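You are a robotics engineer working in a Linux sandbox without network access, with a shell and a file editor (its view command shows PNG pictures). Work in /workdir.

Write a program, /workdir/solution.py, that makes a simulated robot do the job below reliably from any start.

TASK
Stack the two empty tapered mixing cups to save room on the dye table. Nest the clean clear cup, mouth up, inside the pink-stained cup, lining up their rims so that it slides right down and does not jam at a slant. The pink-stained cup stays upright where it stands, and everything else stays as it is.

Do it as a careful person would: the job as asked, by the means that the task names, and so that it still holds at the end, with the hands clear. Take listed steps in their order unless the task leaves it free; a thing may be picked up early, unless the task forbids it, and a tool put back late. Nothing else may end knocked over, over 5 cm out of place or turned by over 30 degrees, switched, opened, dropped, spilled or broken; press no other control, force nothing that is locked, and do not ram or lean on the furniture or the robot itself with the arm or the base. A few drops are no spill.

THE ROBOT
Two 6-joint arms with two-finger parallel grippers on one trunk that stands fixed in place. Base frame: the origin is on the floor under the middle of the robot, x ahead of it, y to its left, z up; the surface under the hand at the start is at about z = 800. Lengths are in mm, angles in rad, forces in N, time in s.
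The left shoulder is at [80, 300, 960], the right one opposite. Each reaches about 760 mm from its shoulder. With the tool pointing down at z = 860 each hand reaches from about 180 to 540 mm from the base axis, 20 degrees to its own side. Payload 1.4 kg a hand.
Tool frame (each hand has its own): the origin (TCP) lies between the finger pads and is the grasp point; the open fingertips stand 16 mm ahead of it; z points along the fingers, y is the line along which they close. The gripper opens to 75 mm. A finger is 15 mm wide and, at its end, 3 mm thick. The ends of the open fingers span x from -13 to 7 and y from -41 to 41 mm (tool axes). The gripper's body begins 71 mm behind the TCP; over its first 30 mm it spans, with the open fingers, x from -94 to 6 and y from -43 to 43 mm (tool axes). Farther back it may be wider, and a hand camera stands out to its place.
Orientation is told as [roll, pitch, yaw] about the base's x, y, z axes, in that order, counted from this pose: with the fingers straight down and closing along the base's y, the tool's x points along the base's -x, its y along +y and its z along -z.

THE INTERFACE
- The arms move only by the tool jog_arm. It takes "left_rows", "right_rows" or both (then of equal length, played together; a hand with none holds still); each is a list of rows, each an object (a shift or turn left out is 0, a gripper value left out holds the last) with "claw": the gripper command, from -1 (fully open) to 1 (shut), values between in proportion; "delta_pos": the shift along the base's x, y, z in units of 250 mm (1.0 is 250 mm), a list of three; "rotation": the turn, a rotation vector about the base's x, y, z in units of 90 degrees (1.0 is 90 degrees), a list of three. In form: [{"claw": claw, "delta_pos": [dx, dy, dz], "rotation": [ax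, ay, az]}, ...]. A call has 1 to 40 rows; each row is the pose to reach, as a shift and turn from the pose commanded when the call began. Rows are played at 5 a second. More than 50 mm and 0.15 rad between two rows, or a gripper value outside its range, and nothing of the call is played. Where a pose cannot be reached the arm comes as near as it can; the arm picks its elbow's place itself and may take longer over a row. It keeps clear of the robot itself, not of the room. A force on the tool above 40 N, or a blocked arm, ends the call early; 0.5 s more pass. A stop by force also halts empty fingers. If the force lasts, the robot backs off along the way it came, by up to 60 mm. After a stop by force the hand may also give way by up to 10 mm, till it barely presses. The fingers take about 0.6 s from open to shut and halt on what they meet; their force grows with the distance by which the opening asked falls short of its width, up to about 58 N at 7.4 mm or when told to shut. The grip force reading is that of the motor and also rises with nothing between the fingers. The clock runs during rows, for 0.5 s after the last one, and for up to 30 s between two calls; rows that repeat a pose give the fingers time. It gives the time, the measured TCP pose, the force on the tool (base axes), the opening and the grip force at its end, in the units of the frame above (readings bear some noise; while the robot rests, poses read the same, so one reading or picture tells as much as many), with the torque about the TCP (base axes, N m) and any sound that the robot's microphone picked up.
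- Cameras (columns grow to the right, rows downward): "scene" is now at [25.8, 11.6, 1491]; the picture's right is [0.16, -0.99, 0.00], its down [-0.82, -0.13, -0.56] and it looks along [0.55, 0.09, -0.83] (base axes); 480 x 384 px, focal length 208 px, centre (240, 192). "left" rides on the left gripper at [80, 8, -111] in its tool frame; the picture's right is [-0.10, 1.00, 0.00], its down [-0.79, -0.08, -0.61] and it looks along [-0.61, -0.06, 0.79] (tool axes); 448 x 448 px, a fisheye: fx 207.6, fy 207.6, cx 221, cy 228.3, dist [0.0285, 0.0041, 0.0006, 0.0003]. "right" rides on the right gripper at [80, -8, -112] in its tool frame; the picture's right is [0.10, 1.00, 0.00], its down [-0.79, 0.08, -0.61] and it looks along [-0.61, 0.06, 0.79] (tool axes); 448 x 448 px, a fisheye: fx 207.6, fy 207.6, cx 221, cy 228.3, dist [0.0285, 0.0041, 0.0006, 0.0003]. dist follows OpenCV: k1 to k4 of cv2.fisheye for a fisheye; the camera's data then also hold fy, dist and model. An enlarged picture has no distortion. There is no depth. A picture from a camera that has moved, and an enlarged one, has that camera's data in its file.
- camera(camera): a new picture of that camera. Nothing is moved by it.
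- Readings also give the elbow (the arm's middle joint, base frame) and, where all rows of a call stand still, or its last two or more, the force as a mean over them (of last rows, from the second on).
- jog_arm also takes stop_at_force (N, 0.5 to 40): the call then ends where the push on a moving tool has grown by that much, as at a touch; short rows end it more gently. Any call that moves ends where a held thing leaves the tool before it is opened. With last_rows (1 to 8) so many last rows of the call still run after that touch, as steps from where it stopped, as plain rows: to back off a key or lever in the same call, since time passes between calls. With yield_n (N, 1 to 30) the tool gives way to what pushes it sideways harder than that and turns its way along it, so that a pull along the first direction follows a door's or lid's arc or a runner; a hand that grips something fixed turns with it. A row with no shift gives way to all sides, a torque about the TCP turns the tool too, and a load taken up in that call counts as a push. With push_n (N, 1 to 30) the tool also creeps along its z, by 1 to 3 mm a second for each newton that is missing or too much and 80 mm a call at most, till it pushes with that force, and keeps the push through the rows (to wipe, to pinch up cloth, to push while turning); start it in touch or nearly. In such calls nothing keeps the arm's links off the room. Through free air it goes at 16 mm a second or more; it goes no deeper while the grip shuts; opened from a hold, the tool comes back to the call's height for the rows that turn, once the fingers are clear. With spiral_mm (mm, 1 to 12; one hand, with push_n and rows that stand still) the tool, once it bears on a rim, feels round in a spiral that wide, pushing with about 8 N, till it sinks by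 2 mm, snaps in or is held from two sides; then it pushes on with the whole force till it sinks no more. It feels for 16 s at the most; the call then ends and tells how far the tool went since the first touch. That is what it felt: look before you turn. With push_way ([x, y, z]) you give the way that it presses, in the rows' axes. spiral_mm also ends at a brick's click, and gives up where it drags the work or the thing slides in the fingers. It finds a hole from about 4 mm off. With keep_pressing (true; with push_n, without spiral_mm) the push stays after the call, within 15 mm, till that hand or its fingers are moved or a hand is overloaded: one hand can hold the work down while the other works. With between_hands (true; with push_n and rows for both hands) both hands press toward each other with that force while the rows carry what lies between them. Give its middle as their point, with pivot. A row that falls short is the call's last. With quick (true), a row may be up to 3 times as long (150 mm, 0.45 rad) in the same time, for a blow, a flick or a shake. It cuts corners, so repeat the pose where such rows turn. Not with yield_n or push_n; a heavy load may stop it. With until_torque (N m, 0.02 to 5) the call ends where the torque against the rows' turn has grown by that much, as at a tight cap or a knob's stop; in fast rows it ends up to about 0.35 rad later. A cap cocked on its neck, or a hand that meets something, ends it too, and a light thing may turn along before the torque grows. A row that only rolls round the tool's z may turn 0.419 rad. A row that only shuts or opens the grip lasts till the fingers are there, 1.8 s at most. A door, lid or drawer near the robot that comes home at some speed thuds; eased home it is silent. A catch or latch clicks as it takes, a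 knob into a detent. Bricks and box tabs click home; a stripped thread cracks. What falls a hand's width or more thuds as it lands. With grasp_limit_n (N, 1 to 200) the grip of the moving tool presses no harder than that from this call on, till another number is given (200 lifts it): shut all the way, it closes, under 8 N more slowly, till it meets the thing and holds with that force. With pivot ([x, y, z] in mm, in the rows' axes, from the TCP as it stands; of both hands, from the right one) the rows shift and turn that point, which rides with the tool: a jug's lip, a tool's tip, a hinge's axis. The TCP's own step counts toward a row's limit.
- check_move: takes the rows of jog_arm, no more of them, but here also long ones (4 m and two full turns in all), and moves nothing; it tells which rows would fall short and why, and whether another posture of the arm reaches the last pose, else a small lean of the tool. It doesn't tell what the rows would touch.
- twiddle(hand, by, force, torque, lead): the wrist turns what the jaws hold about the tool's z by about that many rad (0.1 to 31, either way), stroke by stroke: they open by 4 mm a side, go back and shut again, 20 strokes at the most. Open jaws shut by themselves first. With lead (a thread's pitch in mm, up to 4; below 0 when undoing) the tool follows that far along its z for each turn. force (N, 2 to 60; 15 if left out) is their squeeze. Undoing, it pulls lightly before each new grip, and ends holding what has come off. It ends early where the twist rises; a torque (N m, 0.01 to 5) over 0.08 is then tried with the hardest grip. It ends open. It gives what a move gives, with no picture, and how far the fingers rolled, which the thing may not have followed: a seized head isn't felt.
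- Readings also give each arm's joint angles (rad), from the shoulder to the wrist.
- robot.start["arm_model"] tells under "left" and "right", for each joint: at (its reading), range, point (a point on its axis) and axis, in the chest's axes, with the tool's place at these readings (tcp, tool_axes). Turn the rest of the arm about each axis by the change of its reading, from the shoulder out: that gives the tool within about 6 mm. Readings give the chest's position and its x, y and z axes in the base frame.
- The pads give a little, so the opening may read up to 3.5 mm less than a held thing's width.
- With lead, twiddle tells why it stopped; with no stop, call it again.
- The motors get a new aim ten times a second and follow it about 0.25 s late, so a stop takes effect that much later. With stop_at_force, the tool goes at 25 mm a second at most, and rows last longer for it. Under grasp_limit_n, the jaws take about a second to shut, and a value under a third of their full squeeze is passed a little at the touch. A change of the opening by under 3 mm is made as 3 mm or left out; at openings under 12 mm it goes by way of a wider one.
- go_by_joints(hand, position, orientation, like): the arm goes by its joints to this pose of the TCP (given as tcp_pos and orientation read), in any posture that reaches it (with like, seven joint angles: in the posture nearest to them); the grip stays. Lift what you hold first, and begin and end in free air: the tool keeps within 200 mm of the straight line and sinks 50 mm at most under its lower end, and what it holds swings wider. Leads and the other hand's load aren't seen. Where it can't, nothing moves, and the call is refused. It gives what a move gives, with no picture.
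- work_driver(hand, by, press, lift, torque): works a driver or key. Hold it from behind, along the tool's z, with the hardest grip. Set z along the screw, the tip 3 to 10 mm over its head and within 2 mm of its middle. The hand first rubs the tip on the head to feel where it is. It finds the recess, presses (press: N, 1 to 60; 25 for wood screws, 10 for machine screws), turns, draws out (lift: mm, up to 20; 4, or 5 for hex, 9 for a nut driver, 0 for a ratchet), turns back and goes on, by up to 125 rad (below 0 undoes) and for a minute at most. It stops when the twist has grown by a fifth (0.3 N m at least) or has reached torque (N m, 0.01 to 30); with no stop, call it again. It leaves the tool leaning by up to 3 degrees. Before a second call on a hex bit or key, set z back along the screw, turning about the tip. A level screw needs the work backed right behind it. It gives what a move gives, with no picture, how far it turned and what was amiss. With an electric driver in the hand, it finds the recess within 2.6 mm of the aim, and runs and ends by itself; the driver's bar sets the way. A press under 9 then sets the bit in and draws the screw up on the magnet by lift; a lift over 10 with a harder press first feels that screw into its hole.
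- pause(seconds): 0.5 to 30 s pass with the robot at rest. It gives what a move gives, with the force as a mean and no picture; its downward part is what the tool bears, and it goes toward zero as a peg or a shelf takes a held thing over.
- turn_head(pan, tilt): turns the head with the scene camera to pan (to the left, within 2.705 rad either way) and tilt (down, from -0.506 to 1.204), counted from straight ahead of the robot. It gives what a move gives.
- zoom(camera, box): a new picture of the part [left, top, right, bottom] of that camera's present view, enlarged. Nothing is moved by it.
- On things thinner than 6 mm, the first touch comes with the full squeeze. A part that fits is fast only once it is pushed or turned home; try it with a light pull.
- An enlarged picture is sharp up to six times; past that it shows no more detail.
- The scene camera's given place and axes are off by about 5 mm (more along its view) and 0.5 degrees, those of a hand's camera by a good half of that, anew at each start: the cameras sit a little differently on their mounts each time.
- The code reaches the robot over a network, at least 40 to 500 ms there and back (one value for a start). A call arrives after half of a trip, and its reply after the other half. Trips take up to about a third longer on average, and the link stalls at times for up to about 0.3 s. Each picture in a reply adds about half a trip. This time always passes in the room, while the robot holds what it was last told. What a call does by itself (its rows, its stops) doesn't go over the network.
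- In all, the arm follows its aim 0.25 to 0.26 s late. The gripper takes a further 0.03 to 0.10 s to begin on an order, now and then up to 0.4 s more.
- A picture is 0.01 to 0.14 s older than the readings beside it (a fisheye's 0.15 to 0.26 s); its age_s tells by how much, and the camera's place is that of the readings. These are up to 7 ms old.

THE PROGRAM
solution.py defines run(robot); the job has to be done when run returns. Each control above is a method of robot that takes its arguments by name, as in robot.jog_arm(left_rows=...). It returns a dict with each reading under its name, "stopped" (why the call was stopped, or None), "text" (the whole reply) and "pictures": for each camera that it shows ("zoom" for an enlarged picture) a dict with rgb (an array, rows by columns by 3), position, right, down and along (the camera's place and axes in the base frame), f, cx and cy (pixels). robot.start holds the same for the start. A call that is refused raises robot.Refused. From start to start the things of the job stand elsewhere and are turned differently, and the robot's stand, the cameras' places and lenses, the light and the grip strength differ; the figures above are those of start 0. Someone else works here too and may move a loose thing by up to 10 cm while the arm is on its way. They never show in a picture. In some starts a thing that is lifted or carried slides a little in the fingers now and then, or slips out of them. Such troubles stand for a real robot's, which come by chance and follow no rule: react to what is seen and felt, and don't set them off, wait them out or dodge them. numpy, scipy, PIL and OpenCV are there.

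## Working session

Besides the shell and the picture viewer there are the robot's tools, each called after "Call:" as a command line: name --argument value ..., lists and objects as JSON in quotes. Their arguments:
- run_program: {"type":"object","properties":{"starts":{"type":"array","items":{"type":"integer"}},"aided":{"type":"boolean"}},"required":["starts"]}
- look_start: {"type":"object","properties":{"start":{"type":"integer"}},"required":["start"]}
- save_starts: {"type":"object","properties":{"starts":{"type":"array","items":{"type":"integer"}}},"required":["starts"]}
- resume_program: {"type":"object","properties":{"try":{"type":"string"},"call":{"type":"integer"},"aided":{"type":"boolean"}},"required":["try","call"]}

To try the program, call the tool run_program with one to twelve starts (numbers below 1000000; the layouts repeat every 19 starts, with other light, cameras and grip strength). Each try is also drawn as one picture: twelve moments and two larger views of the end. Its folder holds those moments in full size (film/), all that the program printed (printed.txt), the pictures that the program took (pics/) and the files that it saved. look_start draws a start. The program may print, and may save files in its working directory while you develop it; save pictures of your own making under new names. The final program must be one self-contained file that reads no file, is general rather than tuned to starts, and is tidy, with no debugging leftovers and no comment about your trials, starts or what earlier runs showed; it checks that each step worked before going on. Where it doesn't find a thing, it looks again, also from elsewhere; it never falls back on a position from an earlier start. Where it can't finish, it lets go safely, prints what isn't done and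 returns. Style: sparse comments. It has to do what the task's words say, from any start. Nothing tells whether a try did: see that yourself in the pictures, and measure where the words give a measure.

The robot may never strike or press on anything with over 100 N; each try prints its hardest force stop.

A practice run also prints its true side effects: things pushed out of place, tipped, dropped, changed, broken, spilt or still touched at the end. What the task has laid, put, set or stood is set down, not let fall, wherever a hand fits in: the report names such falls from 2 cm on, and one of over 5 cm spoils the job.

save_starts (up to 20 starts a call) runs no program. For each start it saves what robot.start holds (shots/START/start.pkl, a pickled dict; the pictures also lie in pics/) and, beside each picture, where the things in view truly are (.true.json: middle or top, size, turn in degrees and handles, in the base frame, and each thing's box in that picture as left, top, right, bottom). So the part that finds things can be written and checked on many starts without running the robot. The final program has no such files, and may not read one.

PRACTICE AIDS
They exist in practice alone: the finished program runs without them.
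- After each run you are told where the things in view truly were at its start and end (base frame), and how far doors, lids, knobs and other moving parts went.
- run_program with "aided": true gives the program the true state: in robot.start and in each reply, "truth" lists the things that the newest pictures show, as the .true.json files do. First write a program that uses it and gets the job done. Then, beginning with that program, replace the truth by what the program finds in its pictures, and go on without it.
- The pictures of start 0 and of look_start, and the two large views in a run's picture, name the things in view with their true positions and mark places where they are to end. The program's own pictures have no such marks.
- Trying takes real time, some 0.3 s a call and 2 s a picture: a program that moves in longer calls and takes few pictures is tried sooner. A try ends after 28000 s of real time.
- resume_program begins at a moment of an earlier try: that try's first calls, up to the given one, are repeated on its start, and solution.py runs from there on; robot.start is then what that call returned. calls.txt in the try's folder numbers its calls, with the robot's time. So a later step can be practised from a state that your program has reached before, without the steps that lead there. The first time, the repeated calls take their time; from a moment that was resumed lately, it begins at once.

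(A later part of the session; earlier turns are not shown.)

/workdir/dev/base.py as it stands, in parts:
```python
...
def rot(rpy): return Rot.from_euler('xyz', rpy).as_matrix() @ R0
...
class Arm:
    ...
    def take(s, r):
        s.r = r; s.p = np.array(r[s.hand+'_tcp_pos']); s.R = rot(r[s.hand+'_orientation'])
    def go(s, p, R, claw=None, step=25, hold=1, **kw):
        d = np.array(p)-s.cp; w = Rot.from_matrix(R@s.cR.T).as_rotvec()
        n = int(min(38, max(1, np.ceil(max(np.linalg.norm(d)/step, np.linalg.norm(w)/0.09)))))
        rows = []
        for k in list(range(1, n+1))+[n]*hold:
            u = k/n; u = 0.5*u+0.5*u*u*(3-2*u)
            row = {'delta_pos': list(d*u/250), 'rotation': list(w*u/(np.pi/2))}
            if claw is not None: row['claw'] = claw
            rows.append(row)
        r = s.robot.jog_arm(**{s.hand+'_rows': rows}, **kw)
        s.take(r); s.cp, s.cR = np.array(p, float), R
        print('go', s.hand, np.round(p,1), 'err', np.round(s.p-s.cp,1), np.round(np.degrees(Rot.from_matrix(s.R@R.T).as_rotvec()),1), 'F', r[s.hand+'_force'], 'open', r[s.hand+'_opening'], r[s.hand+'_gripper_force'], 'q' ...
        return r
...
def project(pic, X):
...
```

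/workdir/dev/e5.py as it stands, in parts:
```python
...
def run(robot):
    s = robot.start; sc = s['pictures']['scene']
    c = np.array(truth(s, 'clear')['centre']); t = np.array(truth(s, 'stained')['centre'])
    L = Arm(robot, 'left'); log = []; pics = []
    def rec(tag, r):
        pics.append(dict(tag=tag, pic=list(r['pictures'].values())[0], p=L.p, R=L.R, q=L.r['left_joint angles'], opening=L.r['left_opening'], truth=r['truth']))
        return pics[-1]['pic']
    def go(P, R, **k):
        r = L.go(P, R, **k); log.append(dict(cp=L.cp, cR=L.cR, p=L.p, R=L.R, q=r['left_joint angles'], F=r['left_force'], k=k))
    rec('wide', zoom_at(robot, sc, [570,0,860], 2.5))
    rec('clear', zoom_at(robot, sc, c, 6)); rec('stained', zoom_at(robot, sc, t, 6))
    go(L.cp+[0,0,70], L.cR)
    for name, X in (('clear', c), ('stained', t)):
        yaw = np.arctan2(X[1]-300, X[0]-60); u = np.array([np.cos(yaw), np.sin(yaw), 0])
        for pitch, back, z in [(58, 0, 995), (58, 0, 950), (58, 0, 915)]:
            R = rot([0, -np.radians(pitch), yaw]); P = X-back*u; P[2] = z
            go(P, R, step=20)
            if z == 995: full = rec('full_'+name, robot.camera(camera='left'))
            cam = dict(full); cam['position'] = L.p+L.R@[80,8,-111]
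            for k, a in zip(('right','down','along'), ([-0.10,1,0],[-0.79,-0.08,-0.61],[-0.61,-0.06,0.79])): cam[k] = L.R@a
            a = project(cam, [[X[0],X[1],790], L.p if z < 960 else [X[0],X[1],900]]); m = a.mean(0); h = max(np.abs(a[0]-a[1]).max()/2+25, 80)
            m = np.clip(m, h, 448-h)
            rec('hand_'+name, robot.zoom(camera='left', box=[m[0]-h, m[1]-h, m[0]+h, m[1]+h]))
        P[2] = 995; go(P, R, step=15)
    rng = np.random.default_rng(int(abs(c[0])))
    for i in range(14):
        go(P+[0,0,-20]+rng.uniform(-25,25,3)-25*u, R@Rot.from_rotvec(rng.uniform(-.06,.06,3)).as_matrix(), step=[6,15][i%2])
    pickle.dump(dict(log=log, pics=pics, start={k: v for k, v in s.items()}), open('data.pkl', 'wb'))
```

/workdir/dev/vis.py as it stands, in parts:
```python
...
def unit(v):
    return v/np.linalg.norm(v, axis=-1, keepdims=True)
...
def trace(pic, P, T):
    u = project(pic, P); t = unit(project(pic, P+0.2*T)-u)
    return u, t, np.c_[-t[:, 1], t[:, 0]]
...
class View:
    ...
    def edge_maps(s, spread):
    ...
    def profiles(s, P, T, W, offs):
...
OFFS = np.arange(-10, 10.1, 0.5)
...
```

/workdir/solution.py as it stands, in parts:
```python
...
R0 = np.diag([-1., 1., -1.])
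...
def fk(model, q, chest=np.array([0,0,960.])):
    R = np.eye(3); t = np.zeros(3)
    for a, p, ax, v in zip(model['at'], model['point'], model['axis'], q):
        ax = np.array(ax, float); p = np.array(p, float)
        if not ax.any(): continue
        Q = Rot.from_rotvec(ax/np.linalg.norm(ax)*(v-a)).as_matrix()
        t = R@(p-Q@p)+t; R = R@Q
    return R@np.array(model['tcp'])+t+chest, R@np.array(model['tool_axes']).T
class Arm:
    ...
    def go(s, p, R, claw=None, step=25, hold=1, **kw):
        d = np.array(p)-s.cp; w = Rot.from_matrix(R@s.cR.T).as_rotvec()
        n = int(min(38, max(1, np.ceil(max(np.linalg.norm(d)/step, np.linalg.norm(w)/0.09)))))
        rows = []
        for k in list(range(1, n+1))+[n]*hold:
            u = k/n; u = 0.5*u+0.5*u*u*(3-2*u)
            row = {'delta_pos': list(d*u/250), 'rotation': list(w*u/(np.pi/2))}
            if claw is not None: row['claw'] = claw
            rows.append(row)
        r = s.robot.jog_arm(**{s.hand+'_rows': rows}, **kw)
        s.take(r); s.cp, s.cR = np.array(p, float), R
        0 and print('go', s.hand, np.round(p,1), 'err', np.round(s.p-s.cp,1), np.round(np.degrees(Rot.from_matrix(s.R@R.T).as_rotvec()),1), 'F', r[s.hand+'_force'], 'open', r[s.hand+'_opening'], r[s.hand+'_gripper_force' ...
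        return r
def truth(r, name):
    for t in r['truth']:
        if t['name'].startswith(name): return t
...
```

View /tmp/a.png

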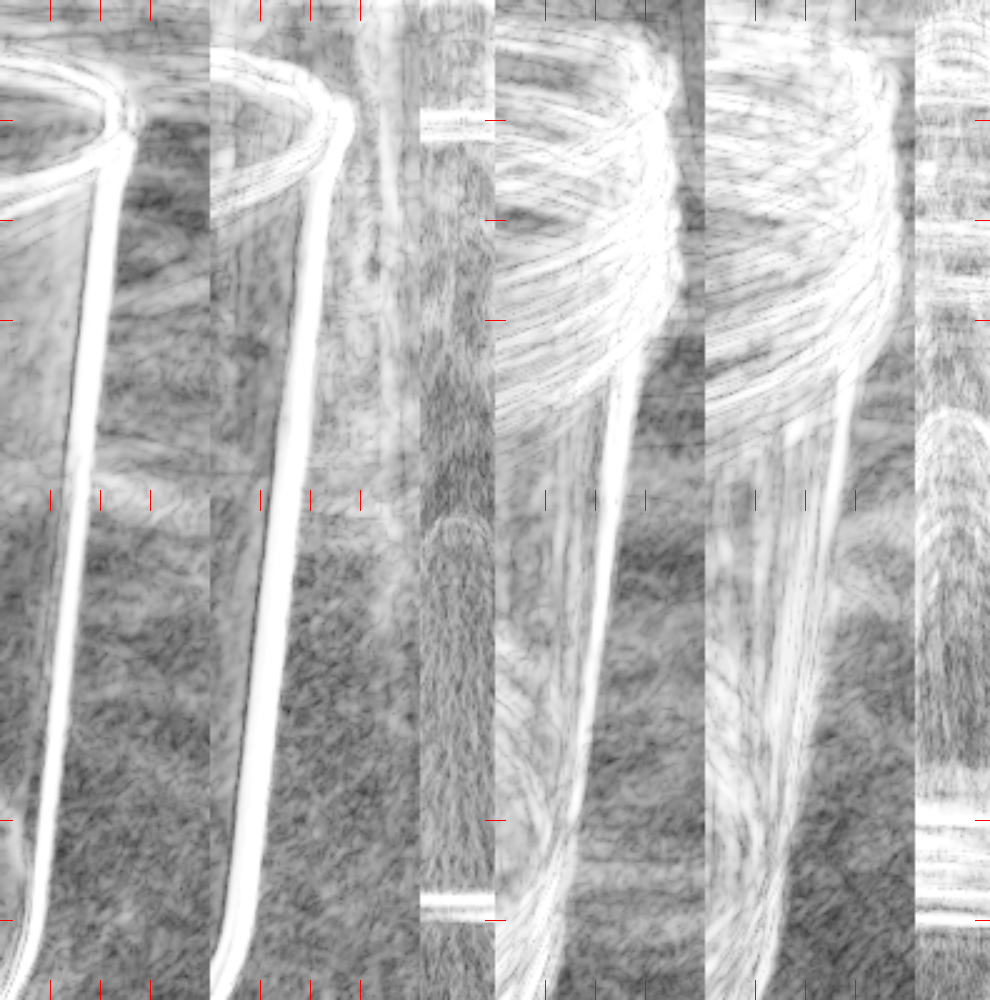

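```bash
cd /workdir; cat > /tmp/p.py <<'E'
exec(open('dev/base.py').read()); exec(open('dev/vis.py').read())
import pickle
np.set_printoptions(precision=3,suppress=True,linewidth=200)
ims=[]
for s in (1,6,12,14):
    d=pickle.load(open(f'runs/008_start{s}/data.pkl','rb'))
    p=[p for p in d['pics'] if p['tag']=='full_stained'][0]; pic=p['pic']
    print(s,(pic['position']-p['p'])@p['R'],pic['along']@p['R'],pic['right']@p['R'],pic['f'],pic['cx'],pic['cy'],p['opening'])
    im=cv2.resize(pic['rgb'][:,:,::-1],None,fx=5,fy=5,interpolation=cv2.INTER_CUBIC)
    im=(255*(im/255.)**0.6).astype(np.uint8)
    for sy in(-1,1):
        X=np.array([[6,sy*37.5,16],[6,sy*40.5,16],[-6,sy*37.5,16],[-6,sy*40.5,16],[6,sy*39,-12],[6,sy*44.5,-12],[-31,sy*39,-12],[6,sy*63,-60]])
        for u in project(pic,p['p']+X@p['R'].T): cv2.circle(im,tuple(np.round(u*5-.5).astype(int)),3,(0,0,255),-1)
    u=(project(pic,p['p'])*5).astype(int)
    ims.append(im[u[1]-170:u[1]+330,u[0]-500:u[0]+500][::-1,::-1])
cv2.imwrite('/tmp/a.png',np.vstack([np.hstack(ims[:2]),np.hstack(ims[2:])]))
E
python3 /tmp/p.py
```

```text
1 [  80.082    7.152 -110.84 ] [-0.61 -0.06  0.79] [-0.098  0.995  0.001] 207.6 221.0 228.3 75.0
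6 [  79.946    7.165 -111.244] [-0.609 -0.061  0.791] [-0.098  0.995  0.001] 207.6 221.0 228.3 74.9
12 [  78.444    8.609 -111.854] [-0.615 -0.06   0.786] [-0.097  0.995  0.   ] 207.6 221.0 228.3 75.1
14 [  79.283    6.566 -111.974] [-0.611 -0.059  0.789] [-0.097  0.995  0.   ] 207.6 221.0 228.3 75.0
```

View /tmp/a.png

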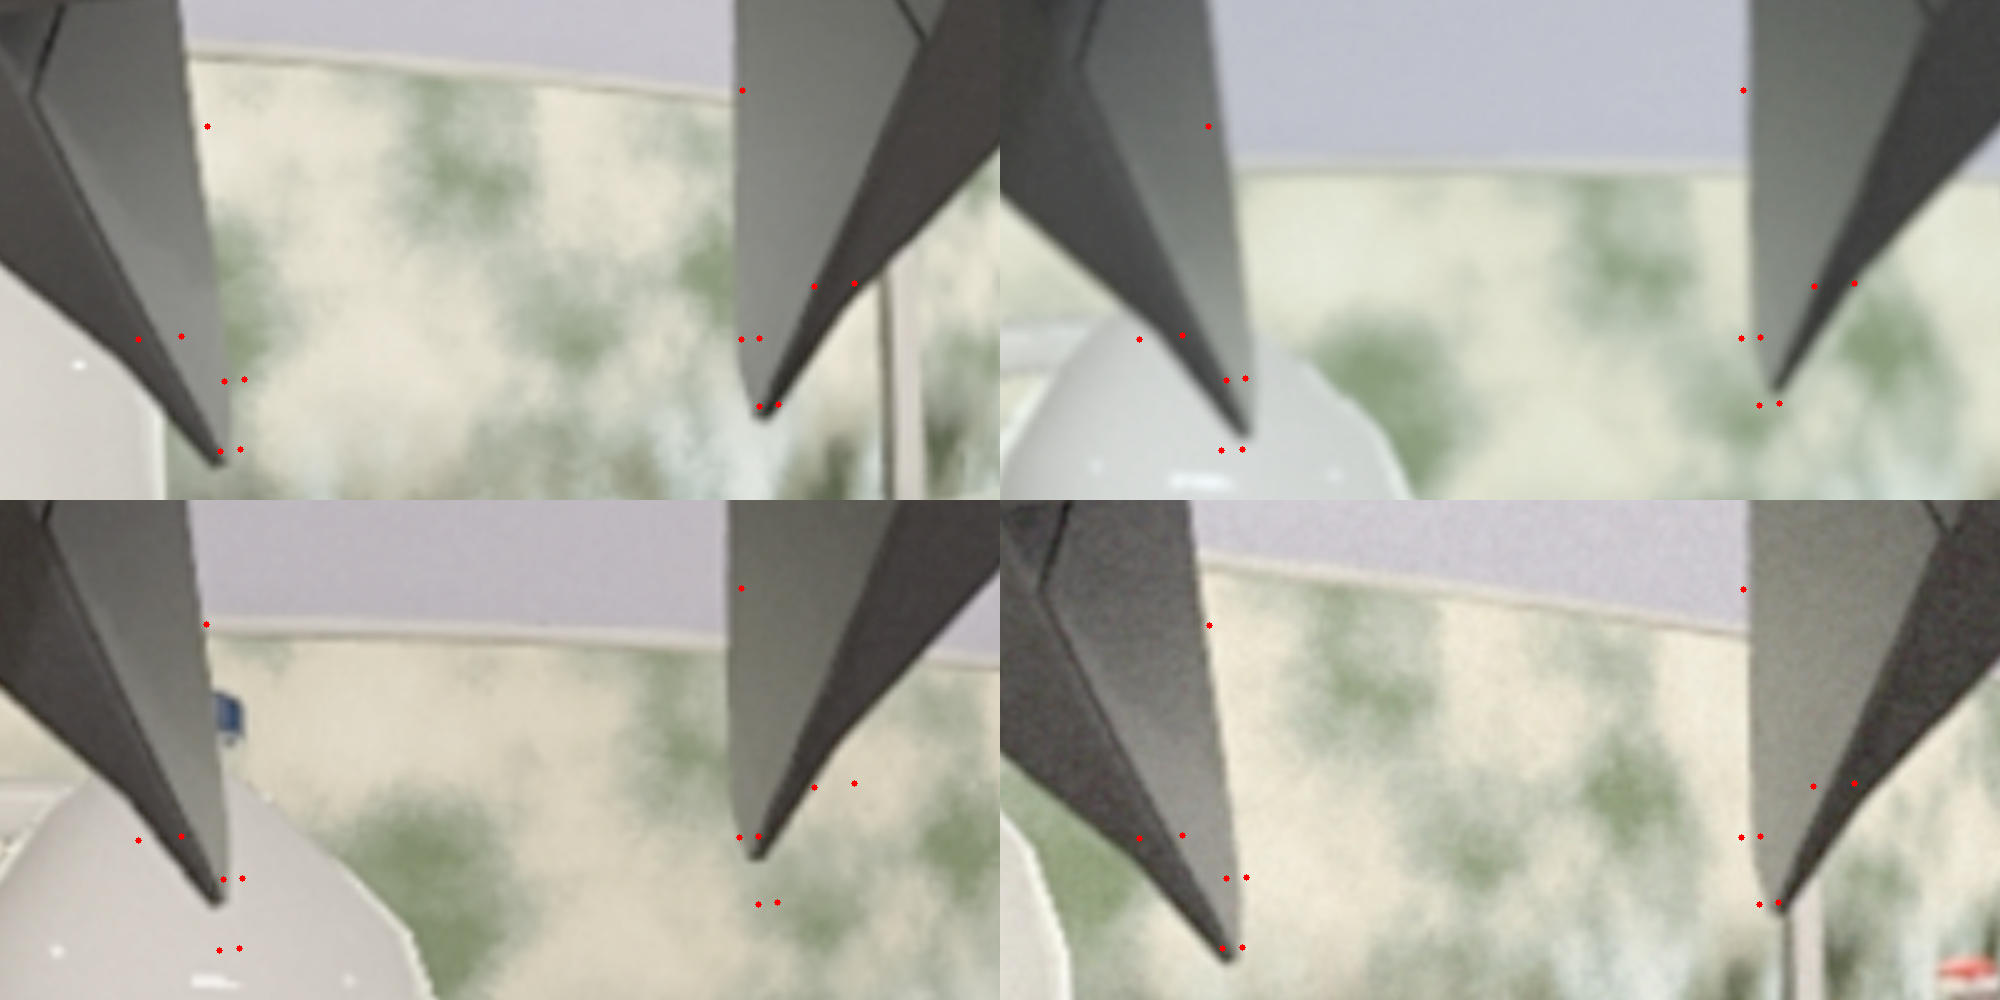

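```bash
cd /workdir; cat > dev/fingerfit.py <<'E'
exec(open('dev/base.py').read()); exec(open('dev/vis.py').read())
import pickle,glob
from scipy.optimize import least_squares
np.set_printoptions(precision=2,suppress=True,linewidth=200)
def lines(x):
    return [((6,x[0],16),(6,x[1],x[2]),7),((6,x[1],x[2]),(6,x[3],-45),7),((6,x[4],16),(x[5],x[4],16),3),((x[5],x[4],16),(-45,x[6],-27),10)]
def model(x,op):
    P=[];T=[]
    for a,b,n in lines(x):
        for s in (-1,1):
            A=(np.array(a)+[0,op/2,0])*[1,s,1]; B=(np.array(b)+[0,op/2,0])*[1,s,1]
            P.append(A+((np.arange(n)+.5)/n)[:,None]*(B-A)); T.append(np.tile(unit(B-A),(n,1)))
    return np.vstack(P),np.vstack(T)
D=[]
for f in sorted(glob.glob('shots/*/start.pkl')):
    d=pickle.load(open(f,'rb'))
    for h in('left',): D.append((f.split('/')[1],d['pictures'][h],np.array(d[h+'_tcp_pos']),rot(d[h+'_orientation']),d[h+'_opening']))
for s in (1,6,12,14):
    d=pickle.load(open(f'runs/008_start{s}/data.pkl','rb'))
    for p in d['pics']:
        if p['tag'].startswith('full'): D.append((f'{s}b',p['pic'],p['p'],p['R'],p['opening']))
d=pickle.load(open(f'runs/008_start14/data.pkl','rb'))
x=np.array([2.5,7,-12,19,0,-5,2.])
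V=[]
for n,pic,p,R,op in D:
    pic=dict(pic); pic['position']=(pic['position']-p)@R
    for k in('right','down','along'): pic[k]=pic[k]@R
    v=View(pic); P,T=model(x,op)
    g=np.arange(-10,10.1,1); sh=np.stack(np.meshgrid(g,g,g),-1).reshape(-1,3)
    nn=trace(pic,P,T)[2]; b=np.round(np.arctan2(nn[:,1],nn[:,0])/np.pi*12).astype(int)%12
    m=v.edge_maps(1); u=project(pic,P+sh[:,None]).astype(int)+1
    sc=m[b,u[...,1],u[...,0]].mean(1); V.append([n,v,op,sh[sc.argmax()],sc.max()])
for it in range(6):
    obs=[]
    for n,v,op,t,sc in V:
        P,T=model(x,op); u,nn,ff,seen=v.profiles(P+t,T,np.zeros(len(P)),OFFS)
        w=ff*np.exp(-.5*(OFFS/1.3)**2); tot=w.sum(1); aim=w@OFFS/(tot+1e-9); obs.append((u+aim[:,None]*nn,nn,np.sqrt(tot/(tot+.25))))
    def fun(y):
        out=[]
        for i,((n,v,op,t,sc),(u,nn,w)) in enumerate(zip(V,obs)):
            t=y[7+3*i:10+3*i]; out+= [3*w*((project(v.pic,model(y[:7],op)[0]+t)-u)*nn).sum(1), t/3*(0.3 if 'b' in n else 1)]
        return np.concatenate(out)
    r=least_squares(fun,np.r_[x,np.concatenate([a[3] for a in V])],loss='soft_l1',max_nfev=8); x=r.x[:7]
    for i,a in enumerate(V): a[3]=r.x[7+3*i:10+3*i]
    print(x,np.sqrt(np.mean(r.fun**2))/3)
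for n,v,op,t,sc in V: print(n,t,'%.2f'%sc, 'cam', v.eye-t)
E
python3 dev/fingerfit.py
```

```text
[ 3.53  8.08 -8.88 22.89  0.1  -6.    2.21] 0.2977300152332525
[ 4.01  8.51 -8.42 23.86  0.05 -5.67  2.38] 0.26844811350765924
[ 3.95  8.48 -8.41 23.78  0.04 -5.74  2.36] 0.2689905542626653
[ 4.02  8.53 -8.38 23.84  0.05 -5.77  2.38] 0.2764843125506548
[ 3.88  8.46 -8.57 23.67  0.06 -5.95  2.35] 0.2695042651502571
[ 4.02  8.52 -8.3  23.85  0.05 -5.83  2.39] 0.28059097029108343
0 [ 0.45  4.13 -6.77] 0.88 cam [  80.14    4.29 -104.64]
1 [ 0.75  1.7  -0.78] 0.89 cam [  78.76    5.54 -110.33]
10 [-3.38  1.34  5.7 ] 0.86 cam [  83.73    6.97 -116.89]
11 [ 0.86 -4.69 -0.66] 0.73 cam [  79.97   12.66 -110.75]
12 [-4.46  1.05 -2.76] 0.86 cam [  84.36    7.41 -108.46]
14 [ 3.66  0.49 -1.06] 0.78 cam [  76.92    6.7  -109.98]
15 [-2.53  2.17  0.83] 0.83 cam [  82.15    6.07 -112.23]
17 [ 0.13 -2.88  0.67] 0.79 cam [  79.73   10.05 -111.9 ]
18 [-1.96  1.63 -1.56] 0.76 cam [  81.44    7.19 -109.67]
2 [-1.67  3.06 -0.36] 0.84 cam [  82.64    5.11 -110.8 ]
5 [-3.45  1.58  1.22] 0.87 cam [  83.5     6.8  -112.62]
6 [-2.96 -1.49 -0.8 ] 0.83 cam [  83.31    8.62 -110.23]
7 [-0.76  3.54 -0.29] 0.78 cam [  81.62    4.41 -110.97]
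9 [-0.38 -0.05 -0.24] 0.88 cam [  81.03    8.26 -111.11]
1b [ 0.39  1.72 -0.7 ] 0.84 cam [  79.14    5.59 -110.23]
1b [ 0.91  1.6  -0.24] 0.81 cam [  79.17    5.55 -110.6 ]
6b [-3.48 -1.58 -1.24] 0.86 cam [  83.58    8.78 -109.79]
6b [-3.57 -1.7  -1.41] 0.84 cam [  83.52    8.87 -109.83]
12b [-3.85  1.55 -3.18] 0.87 cam [  84.57    7.34 -108.31]
12b [-6.73  1.22 -3.85] 0.83 cam [  85.18    7.38 -108.  ]
14b [ 3.09  0.13 -1.6 ] 0.87 cam [  77.18    6.81 -109.62]
14b [ 1.76 -0.02 -2.66] 0.86 cam [  77.52    6.58 -109.31]
```

```bash
cd /workdir; cat > dev/core.py <<'E'
"""Nest the clear mixing cup in the pink-stained one. Lengths in mm, angles in rad."""
import cv2
import numpy as np
from scipy import ndimage
from scipy.spatial.transform import Rotation as Rot

TABLE = 800.0
UP = np.array([0.0, 0.0, 1.0])
TOOL_DOWN = np.diag([-1.0, 1.0, -1.0])

# Wall radii at foot and top, the floor's edge (radius, height), and the rings (radius, height).
CLEAR = dict(height=80.0, foot=28.0, top=37.0, sole=(28.2, 2.0), rings=[(37.1, 79.6)])
STAINED = dict(height=83.0, foot=31.0, top=40.3, sole=(29.5, 1.0),
               rings=[(40.5, 83.0), (40.4, 74.0), (40.3, 69.0), (40.3, 64.0)])
RING_TUBE = 1.05

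# A finger's outline from the hand camera: tool x, y outside the pad, tool z; and point counts.
FINGER = [((6, 4.0, 16), (6, 8.5, -8.4), 7), ((6, 8.5, -8.4), (6, 23.8, -45), 7),
          ((6, 0.0, 16), (-5.8, 0.0, 16), 3), ((-5.8, 0.0, 16), (-45, 2.4, -27), 10)]

ACROSS = np.arange(-10, 10.1, 0.5)
JOINT_LAG = np.array([4.5, 15.0, 14.0, 12.0, 7.0, 4.5]) / 1000


def unit(v):
    return v / np.linalg.norm(v, axis=-1, keepdims=True)


def turn(vector):
    return Rot.from_rotvec(vector).as_matrix()


def turn_between(a, b):
    w = np.cross(a, b)
    return turn(w * np.arctan2(np.linalg.norm(w), a @ b) / max(np.linalg.norm(w), 1e-12))


def rotvec(R):
    return Rot.from_matrix(R).as_rotvec()


def tool_axes(roll, pitch, yaw):
    return Rot.from_euler('xyz', [roll, pitch, yaw]).as_matrix() @ TOOL_DOWN


def grid(*ranges):
    return np.stack(np.meshgrid(*ranges), -1).reshape(-1, len(ranges)).astype(float)


# ---------------------------------------------------------------- pictures

def project(pic, points):
    d = np.asarray(points, float) - pic['position']
    x, y, z = d @ pic['right'], d @ pic['down'], d @ pic['along']
    if 'dist' in pic:
        r = np.hypot(x, y) + 1e-9
        a = np.arctan2(r, z)
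        scale = a * np.polyval([*pic['dist'][::-1], 1], a * a) / r
    else:
        scale = 1 / np.maximum(z, 1.0)
    return np.stack([pic['cx'] + pic['f'] * x * scale,
                     pic['cy'] + pic.get('fy', pic['f']) * y * scale], -1)


def sample(image, at):
    at = at.astype(np.float32) - 0.5
    return cv2.remap(image, at[..., 0], at[..., 1], cv2.INTER_LINEAR,
                     borderMode=cv2.BORDER_REPLICATE)


class Lines:
    """Points on a thing's visible lines, with tangents, tube radii and part numbers."""

    def __init__(self, parts):
        self.points = np.vstack([p for p, _, _ in parts])
        self.tangents = np.vstack([np.broadcast_to(t, p.shape) for p, t, _ in parts])
        self.tube = np.concatenate([np.full(len(p), w) for p, _, w in parts])
        self.part = np.concatenate([np.full(len(p), i) for i, (p, _, _) in enumerate(parts)])


class Cup:
    def __init__(self, shape, foot, axis=UP, score=0.0):
        self.shape, self.score = shape, score
        self.foot, self.axis = np.array(foot, float), np.array(axis, float)

    @property
    def middle(self):
        return self.foot + self.axis * self.shape['height'] / 2

    @property
    def mouth(self):
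        return self.foot + self.axis * self.shape['height']

    def moved(self, shift=0.0, R=np.eye(3), about=0.0):
        return Cup(self.shape, R @ (self.foot - about) + about + shift, R @ self.axis, self.score)

    def lines(self, eye):
        """The floor's edge, the two sides and the rings, as they show from eye."""
        shape, foot, axis = self.shape, self.foot, self.axis
        above = (eye - foot) @ axis
        toward = eye - foot - above * axis
        e1 = unit(toward)
        e2 = np.cross(axis, e1)

        def ring(a):
            return np.outer(np.cos(a), e1) + np.outer(np.sin(a), e2)

        slope = (shape['top'] - shape['foot']) / shape['height']
        side = np.arccos(np.clip((shape['foot'] + slope * above) / np.linalg.norm(toward), -0.9, 0.9))
        r, z = shape['sole']
        a = np.linspace(-side, side, 26)
        parts = [(foot + z * axis + r * ring(a), ring(a + np.pi / 2), 0.0)]
        z = np.linspace(8, shape['rings'][-1][1] - 6, 20)[:, None]
        for e in ring(np.array([-side, side])):
            parts.append((foot + z * axis + (shape['foot'] + slope * z) * e, unit(axis + slope * e), 0.0))
        for i, (r, z) in enumerate(shape['rings']):
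            a = np.linspace(-np.pi, np.pi, 28 if i else 56, endpoint=False)
            parts.append((foot + z * axis + r * ring(a), ring(a + np.pi / 2), RING_TUBE))
        return Lines(parts)


class View:
    """A picture, prepared for matching lines against its edges."""

    def __init__(self, pic):
        self.pic, self.eye = pic, np.array(pic['position'], float)
        grey = 20 * np.sqrt(pic['rgb'].astype(np.float32).mean(2) + 8)
        self.grey = cv2.GaussianBlur(grey, (0, 0), 0.8)
        slopes = np.abs(cv2.Sobel(cv2.blur(self.grey, (1, 7)), cv2.CV_32F, 1, 0, ksize=1))
        self.grain = max(0.3, float(np.percentile(slopes, 40)))
        self.maps = {}

    def strength(self, slope):
        return slope ** 2 / (slope ** 2 + (3 * self.grain) ** 2)

    def trace(self, lines):
        at = project(self.pic, lines.points)
        along = unit(project(self.pic, lines.points + 0.2 * lines.tangents) - at + 1e-9)
        return at, along, np.c_[-along[:, 1], along[:, 0]]

    def edge_maps(self, spread):
        """Thinned edges in twelve directions, widened by spread pixels."""
        if spread not in self.maps:
            angles = np.arange(12) * np.pi / 12
            normals = np.c_[np.cos(angles), np.sin(angles)]
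            y, x = np.mgrid[-7:8, -7:8]
            slopes = []
            for c, s in normals:
                n, t = x * c + y * s, y * c - x * s
                kernel = n * np.exp(-n * n / 1.2 - t * t / 18)
                slopes.append(np.abs(cv2.filter2D(self.grey, -1, kernel / (kernel * n).sum())))
            best = np.max(slopes, 0)
            pixels = np.dstack(np.indices(best.shape)[::-1]) + 0.5
            disc = cv2.getStructuringElement(cv2.MORPH_ELLIPSE, (2 * spread + 1,) * 2)
            maps = []
            for n, m in zip(normals, slopes):
                crest = (m >= sample(m, pixels + n)) & (m >= sample(m, pixels - n)) & (m > 0.8 * best)
                edges = cv2.dilate((self.strength(m) * crest).astype(np.float32), disc)
                maps.append(np.pad(cv2.GaussianBlur(edges, (0, 0), spread / 2), 1, constant_values=0.25))
            self.maps[spread] = np.array(maps)
        return self.maps[spread]

    def match(self, lines, shifts, spread):
        """A rough score for each shift of the lines."""
        normal = self.trace(lines)[2]
        way = np.round(np.arctan2(normal[:, 1], normal[:, 0]) / np.pi * 12).astype(int) % 12
        maps = self.edge_maps(spread)
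        at = project(self.pic, lines.points + shifts[:, None]).astype(int) + 1
        return maps[way, at[..., 1].clip(0, maps.shape[1] - 1),
                    at[..., 0].clip(0, maps.shape[2] - 1)].mean(1)

    def evidence(self, lines):
        """Edge or ring strength across each point, and how each point moves across with x, y, z."""
        at, along, normal = self.trace(lines)
        gain = np.stack([((project(self.pic, lines.points + 0.1 * e) - at) * normal).sum(1) * 10
                         for e in np.eye(3)], 1)

        def slope(offset):
            c = at[:, None] + (ACROSS + offset)[..., None] * normal[:, None]
            n, t = 0.75 * normal[:, None], along[:, None]
            return sum(sample(self.grey, c + k * t + n) - sample(self.grey, c + k * t - n)
                       for k in (-3, -1.5, 0, 1.5, 3)) / 7.5

        half = np.maximum(lines.tube * np.linalg.norm(gain, axis=1), 1.4)[:, None]
        a, b = slope(-half), slope(half)
        ridge = np.maximum(np.abs(a - b) / 2 - np.abs(a + b) / 4, 0)
        d = np.where(lines.tube[:, None] > 0, ridge, np.abs(slope(0 * half)))
        crest = d >= ndimage.maximum_filter1d(d, 7, axis=1)
        rank = np.sqrt(d / (ndimage.maximum_filter1d(d, 21, axis=1) + 1e-6))
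        seen = ((at > 3) & (at < np.array(self.grey.shape[::-1]) - 3)).all(1)
        return self.strength(d) * crest * rank * seen[:, None], gain, seen


def pull_to_edges(strength, J, prior, rest, width):
    """The step that draws points with motion J to nearby edges, and how well each then lies."""
    x = np.zeros(J.shape[1])
    for _ in range(8):
        w = strength * np.exp(-0.5 * ((ACROSS - (J @ x)[:, None]) / width) ** 2)
        total = w.sum(1)
        aim = w @ ACROSS / (total + 1e-9)
        weight = total / (total + 0.25) / width ** 2
        x = np.linalg.solve(J.T @ (weight[:, None] * J) + np.diag(prior), J.T @ (weight * aim) + prior * rest)
    return x, (strength * np.exp(-0.5 * (ACROSS - (J @ x)[:, None]) ** 2)).max(1)


def best_shifts(shifts, scores, count, apart):
    scores, chosen = scores.copy(), []
    while len(chosen) < count and scores.max() > 0:
        chosen.append(shifts[scores.argmax()])
        scores[np.linalg.norm(shifts - chosen[-1], axis=1) < apart] = 0
    return chosen


def fit_cup(view, guess, lean=0.2, rise=30.0):
    """The cup's pose near guess; lean and rise tell how far its axis and height are in doubt."""
    cup = guess
    prior = 1 / np.array([30, 30, rise, lean, lean, lean]) ** 2
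    for width in (3.0, 2.0, 1.2, 0.8):
        lines = cup.lines(view.eye)
        strength, gain, seen = view.evidence(lines)
        J = np.c_[gain, np.cross(lines.points - cup.middle, gain)]
        rest = np.r_[guess.middle - cup.middle, np.cross(cup.axis, guess.axis)]
        x, hit = pull_to_edges(strength, J, prior, rest, width)
        cup = cup.moved(x[:3], turn(x[3:]), cup.middle)
    cup.score = hit.sum() / max(seen.sum(), 0.8 * len(seen))
    cup.parts = np.array([hit[lines.part == k].mean() for k in range(lines.part.max() + 1)])
    cup.hit = hit
    return cup


def search_cup(view, guess, reach, lean=0.2, count=8):
    steps = np.arange(-reach, reach + 1, 3)
    shifts = grid(steps, steps, steps)
    scores = view.match(guess.lines(view.eye), shifts, 3)
    fits = [fit_cup(view, guess.moved(s), lean) for s in best_shifts(shifts, scores, count, 7)]
    return max(fits, key=lambda cup: cup.score)


def search_table(view, shape, centre, half, count):
    """The likeliest places of an upright cup in a patch of the table."""
    tile = grid(np.arange(-48, 48, 3), np.arange(-48, 48, 3), [0])
    places, scores = [], []
    for corner in grid(*[np.arange(48 - h, h + 48, 96) for h in half], [0]):
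        foot = np.r_[centre[:2], TABLE] + corner
        places.append(foot + tile)
        scores.append(view.match(Cup(shape, foot).lines(view.eye), tile, 1))
    places = best_shifts(np.vstack(places), np.concatenate(scores), count, 12)
    return sorted((fit_cup(view, Cup(shape, p), 0.003, 0.3) for p in places), key=lambda c: -c.score)


def finger_lines(tcp, R, opening):
    parts = []
    for a, b, count in FINGER:
        for side in (-1, 1):
            start, end = ((np.add(p, [0, opening / 2, 0]) * [1, side, 1]) @ R.T + tcp for p in (a, b))
            share = (np.arange(count)[:, None] + 0.5) / count
            parts.append((start + share * (end - start), unit(end - start), 0.0))
    return Lines(parts)


def fit_fingers(view, tcp, R, opening):
    """How far the fingers show from where they should, and how well they match."""
    steps = np.arange(-12, 12.1, 1.5)
    shifts = grid(steps, steps, steps)
    scores = view.match(finger_lines(tcp, R, opening), shifts, 3)
    fits = []
    for shift in best_shifts(shifts, scores, 4, 4):
        for width in (3.0, 1.5, 0.8):
            strength, gain, _ = view.evidence(finger_lines(tcp + shift, R, opening))
            x, hit = pull_to_edges(strength, gain, np.full(3, 0.05), -shift, width)
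            shift = shift + x
        fits.append((shift, hit.mean()))
    return max(fits, key=lambda fit: fit[1])


# ---------------------------------------------------------------- the arm

class Chain:
    """An arm's kinematics."""

    def __init__(self, model, chest, chest_axes):
        self.used = [i for i, axis in enumerate(model['axis']) if np.any(axis)]
        self.at = np.array(model['at'])[self.used]
        self.low, self.high = np.array(model['range'])[self.used].T
        self.point = np.array(model['point'])[self.used] @ chest_axes + chest
        self.axis = unit(np.array(model['axis'], float)[self.used] @ chest_axes)
        self.tcp = np.array(model['tcp']) @ chest_axes + chest
        self.tool = Rot.from_matrix((np.array(model['tool_axes']) @ chest_axes).T).as_matrix()

    def forward(self, q):
        R, t, axes, points = np.eye(3), np.zeros(3), [], []
        for step, point, axis in zip(turn(self.axis * (q - self.at)[:, None]), self.point, self.axis):
            axes.append(R @ axis)
            points.append(R @ point + t)
            t, R = R @ (point - step @ point) + t, R @ step
        return R @ self.tcp + t, R @ self.tool, np.array(axes), np.array(points)

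    def inverse(self, tcp, R, q):
        """Joint angles for a pose, and by how much they miss it."""
        for _ in range(60):
            p, now, axes, points = self.forward(q)
            error = np.r_[tcp - p, 200 * rotvec(R @ now.T)]
            if np.linalg.norm(error) < 0.01:
                break
            J = np.vstack([np.cross(axes, p - points).T, 200 * axes.T])
            step = np.linalg.solve(J.T @ J + 25 * np.eye(6), J.T @ error)
            q = np.clip(q + step * min(1, 0.3 / (np.abs(step).max() + 1e-12)), self.low, self.high)
        return q, np.linalg.norm(error)


class Arm:
    """Moves a hand along straight lines, leading each joint by its lag from friction."""

    def __init__(self, robot, side):
        start = robot.start
        self.robot, self.side = robot, side
        self.chain = Chain(start['arm_model'][side], np.array(start['chest position']),
                           np.array(start['chest axes']))
        self.read(start)
        self.asked = self.tcp, self.R

    def read(self, reply):
        self.reply = reply
        self.tcp = np.array(reply[self.side + '_tcp_pos'], float)
        self.R = tool_axes(*reply[self.side + '_orientation'])
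        self.opening = reply[self.side + '_opening']
        self.squeeze = reply[self.side + '_gripper_force']
        joints = np.array(reply[self.side + '_joint angles'])[self.chain.used]
        self.q = self.chain.inverse(self.tcp, self.R, joints)[0]

    def play(self, poses, claw=None, **options):
        """Command the poses in turn; tells why that was stopped, or None."""
        for first in range(0, len(poses), 40):
            part = poses[first:first + 40]
            rows = [{'delta_pos': ((p - self.asked[0]) / 250).tolist(),
                     'rotation': (rotvec(R @ self.asked[1].T) / (np.pi / 2)).tolist()} for p, R in part]
            if claw is not None:
                rows = [dict(row, claw=claw) for row in rows]
            reply = self.robot.jog_arm(**{self.side + '_rows': rows}, **options)
            self.read(reply)
            if reply['stopped']:
                self.asked = self.tcp, self.R
                return reply['stopped']
            self.asked = part[-1]
        return None

    def move(self, tcp, R, step=20.0, claw=None, **options):
        shift, spin = tcp - self.tcp, rotvec(R @ self.R.T)
        length = max(np.linalg.norm(shift) / step, np.linalg.norm(spin) / 0.08)
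        count = int(np.ceil(1.5 * length)) + 1
        lead = self.chain.inverse(*self.asked, self.q)[0] - self.q
        most = JOINT_LAG * (1.2 if np.linalg.norm(shift) > 8 else 2.0)
        q = anchor = self.q
        poses = [self.asked]
        for u in np.arange(1, count + 1) / count:
            u = u * u * (3 - 2 * u)
            q = self.chain.inverse(self.tcp + u * shift, turn(u * spin) @ self.R, q)[0]
            moving = np.abs(q - anchor) > 0.1 * JOINT_LAG
            way = np.sign(q - anchor)
            lead = np.where(moving, way * np.clip(way * lead, 0.8 * JOINT_LAG, most), lead)
            anchor = np.where(moving, q, anchor)
            (p0, R0), (p1, R1) = poses[-1], self.chain.forward(q + lead)[:2]
            w = rotvec(R1 @ R0.T)
            pieces = int(max(np.linalg.norm(p1 - p0) / min(45, step + 10), np.linalg.norm(w) / 0.13)) + 1
            poses += [(p0 + k * (p1 - p0), turn(k * w) @ R0) for k in np.arange(1, pieces + 1) / pieces]
        return self.play(poses[1:] + poses[-1:] * 2, claw, **options)

    def settle(self, tcp, R, within=1.0, tries=4, step=8.0):
        stopped = self.move(tcp, R, step)
        for _ in range(tries):
            if stopped or np.linalg.norm(tcp - self.tcp) < within:
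                break
            stopped = self.move(tcp, R, step)
        return stopped

    def grip(self, claw, rows=4, **options):
        return self.play([self.asked] * rows, claw, **options)


class Eye:
    """A camera, and enlarged pictures of chosen places in its view."""

    def __init__(self, robot, name):
        self.robot, self.name = robot, name
        self.pic = robot.start['pictures'][name]

    def look(self):
        self.pic = self.robot.camera(camera=self.name)['pictures'][self.name]
        return self.pic

    def enlarge(self, pic, points):
        """The picture around points, for a camera placed as in pic."""
        size = np.array(pic['rgb'].shape[1::-1], float)
        at = project(pic, points).clip(0, size)
        share = np.clip((np.ptp(at, axis=0) / size).max(), 1 / 6, 0.9)
        corner = np.clip((at.min(0) + at.max(0) - share * size) / 2, 0, (1 - share) * size)
        box = [*corner, *(corner + share * size)]
        return self.robot.zoom(camera=self.name, box=[float(v) for v in box])['pictures']['zoom']


def around(cup, margin):
    """Points that enclose a cup with a margin."""
    e1 = unit(np.cross(cup.axis, [0.6, 0.8, 0.0] if abs(cup.axis[2]) > 0.5 else UP))
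    a = np.arange(8) * np.pi / 4
    ring = np.outer(np.cos(a), e1) + np.outer(np.sin(a), np.cross(cup.axis, e1))
    return np.vstack([cup.foot - margin * cup.axis + (cup.shape['foot'] + margin) * ring,
                      cup.mouth + margin * cup.axis + (cup.shape['top'] + margin) * ring])


class HandEye(Eye):
    """A hand's camera. Its pictures are placed so that they agree with the hand's readings."""

    def __init__(self, robot, arm):
        super().__init__(robot, arm.side)
        self.arm = arm
        self.place = (self.pic['position'] - arm.tcp) @ arm.R
        self.axes = np.array([self.pic[k] for k in ('right', 'down', 'along')]) @ arm.R
        self.error = np.zeros(3)

    def placed(self):
        right, down, along = self.axes @ self.arm.R.T
        position = self.arm.tcp + self.arm.R @ (self.place - self.error)
        return dict(self.pic, position=position, right=right, down=down, along=along)

    def view(self, points):
        placed = self.placed()
        pic = self.enlarge(placed, points)
        now = np.array([pic[k] for k in ('right', 'down', 'along')])
        R = Rot.from_matrix(now.T @ self.axes).as_matrix()
        self.arm.tcp, self.arm.R = pic['position'] - R @ self.place, R
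        self.arm.q = self.arm.chain.inverse(self.arm.tcp, R, self.arm.q)[0]
        return View(dict(pic, position=pic['position'] - R @ self.error))

    def calibrate(self):
        arm = self.arm
        points = finger_lines(arm.tcp, arm.R, arm.opening).points
        view = self.view(np.vstack([points + s for s in grid([-8, 8], [-8, 8], [-8, 8])]))
        shift, score = fit_fingers(view, arm.tcp, arm.R, arm.opening)
        if score > 0.55:
            self.error = self.error + shift @ arm.R
        return score
E
cat > dev/log.py <<'E'
import pickle
np.set_printoptions(precision=1, suppress=True, linewidth=200)
class Spy:
    def __init__(s, robot):
        s.r = robot; s.start = robot.start; s.Refused = robot.Refused; s.truth = {}; s.pics = []; s.n = 0; s.last = robot.start; s.note(robot.start)
    def note(s, r):
        for t in r.get('truth') or []:
            if 'cup' in t['name']: s.truth[t['name'].split()[0]] = t
        if 'left_tcp_pos' in r: s.last = r
        for k, p in (r.get('pictures') or {}).items():
            s.pics.append(dict(call=s.n, cam=k, pic=p, truth=dict(s.truth), last={a: b for a, b in s.last.items() if a not in ('pictures', 'truth', 'text')}))
    def __getattr__(s, name):
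        def f(**k):
            r = getattr(s.r, name)(**k); s.n += 1; s.note(r)
            if r.get('stopped'): print('STOP', s.n, r['stopped'][:110])
            return r
        return f
    def t(s, name='clear'):
        t = s.truth.get(name)
        return f"[true {name} {t['centre']} tilt {t['tilt']} z {t['foot_top_z']}]" if t else ''
    def save(s): pickle.dump(s.pics, open('pics.pkl', 'wb'))
E
cat > dev/e6.py <<'E'
def run(robot):
    robot = Spy(robot)
    try: job(robot)
    finally: robot.save()
def job(robot):
    arm = Arm(robot, 'left'); eye = HandEye(robot, arm); head = Eye(robot, 'scene')
    robot.turn_head(pan=0.0, tilt=0.85); head.look()
    v = View(head.enlarge(head.pic, [[400,250,800],[400,-250,800],[800,200,880],[800,-200,880]]))
    found = {}
    for n, sh in (('clear', CLEAR), ('stained', STAINED)):
        c = search_table(v, sh, [590, 0], [240, 288], 6)
        print(n, [(a.foot[:2], round(a.score, 2)) for a in c[:3]], robot.t(n))
        found[n] = c[0]
    for n in found:
        found[n] = search_table(View(head.enlarge(head.pic, around(found[n], 10))), found[n].shape, found[n].foot, [10, 10], 1)[0] if 0 else fit_cup(View(head.enlarge(head.pic, around(found[n], 10))), found[n], 0.003, 0.3)
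        print(n, found[n].foot, round(found[n].score, 2))
    cup, goal = found['clear'], found['stained']
    pitch = np.radians(64); G = np.array([-5., 0, 2])
    def facing(X): return tool_axes(0, -pitch, np.arctan2(X[1]-300, X[0]-60))
    R = facing(cup.foot)
    arm.move(arm.tcp+70*UP, arm.R)
    arm.move(cup.mouth-R@G+70*UP, R)
    print('calib', eye.calibrate(), eye.error)
    Q = np.eye(3)
    for h, reach in ((45, 24), (24, 9), (24, 6), (0, 6)):
        P = cup.mouth-R@G+h*UP
        arm.settle(P, Q.T@R, within=0.8 if h < 30 else 3)
        guess = cup.moved(0, Q.T, arm.tcp)
        f = search_cup(eye.view(around(guess, reach)), guess, reach)
        Q = turn_between(f.axis, UP); cup = f.moved(0, Q, arm.tcp)
        print(h, 'err', (arm.tcp-P)@R, 'cup', cup.mouth, 'lean', np.degrees(f.axis[:2]), 'in tool', (f.mouth-arm.tcp)@arm.R, round(f.score, 2), robot.t())
    def held(f0):
        g = Cup(CLEAR, arm.tcp+arm.R@f0[0], arm.R@f0[1])
        f = search_cup(eye.view(around(g, 12)), g, 12)
        print('  held', arm.tcp, 'in tool', (f.mouth-arm.tcp)@arm.R, np.degrees(f.axis@arm.R-f0[1]), round(f.score, 2), arm.opening, arm.squeeze, robot.t())
        return f
    f0 = ((f.foot-arm.tcp)@arm.R, f.axis@arm.R)
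    arm.grip(1, 8, grasp_limit_n=10); held(f0)
    for i in range(3):
        if arm.move(arm.tcp+33*UP, Q.T@R, 10): break
        f = held(f0)
    R = facing(goal.foot)
    if arm.move(goal.mouth+97*UP-R@G, Q.T@R, 12): held(f0); return
    for h in (97, 60, 30, 17):
        f = held(f0); g = goal.moved(0, Q.T, arm.tcp)
        s = search_cup(eye.view(around(g, 15)), g, 15, lean=0.03)
        goal = s.moved(0, Q, arm.tcp); f = f.moved(0, Q, arm.tcp)
        print('  goal', goal.mouth, np.degrees(s.axis[:2]), round(s.score, 2), 'gap', f.mouth-goal.mouth, robot.t('stained'))
        if arm.settle(arm.tcp+goal.mouth+h*UP-f.mouth, Q.T@R, 1.5): break
    held(f0); print(robot.t('stained'))
    arm.grip(-1, 5); held(f0)
    arm.move(arm.tcp+50*UP, arm.R, 8); eye.view(around(goal, 15)); print(robot.t(), robot.t('stained'))
    arm.move(arm.tcp+[-100,100,50], arm.R); head.enlarge(head.pic, around(goal, 10))
E
cat dev/core.py dev/log.py dev/e6.py > solution.py; python3 -c "import solution"
```

```text
(no output)
```

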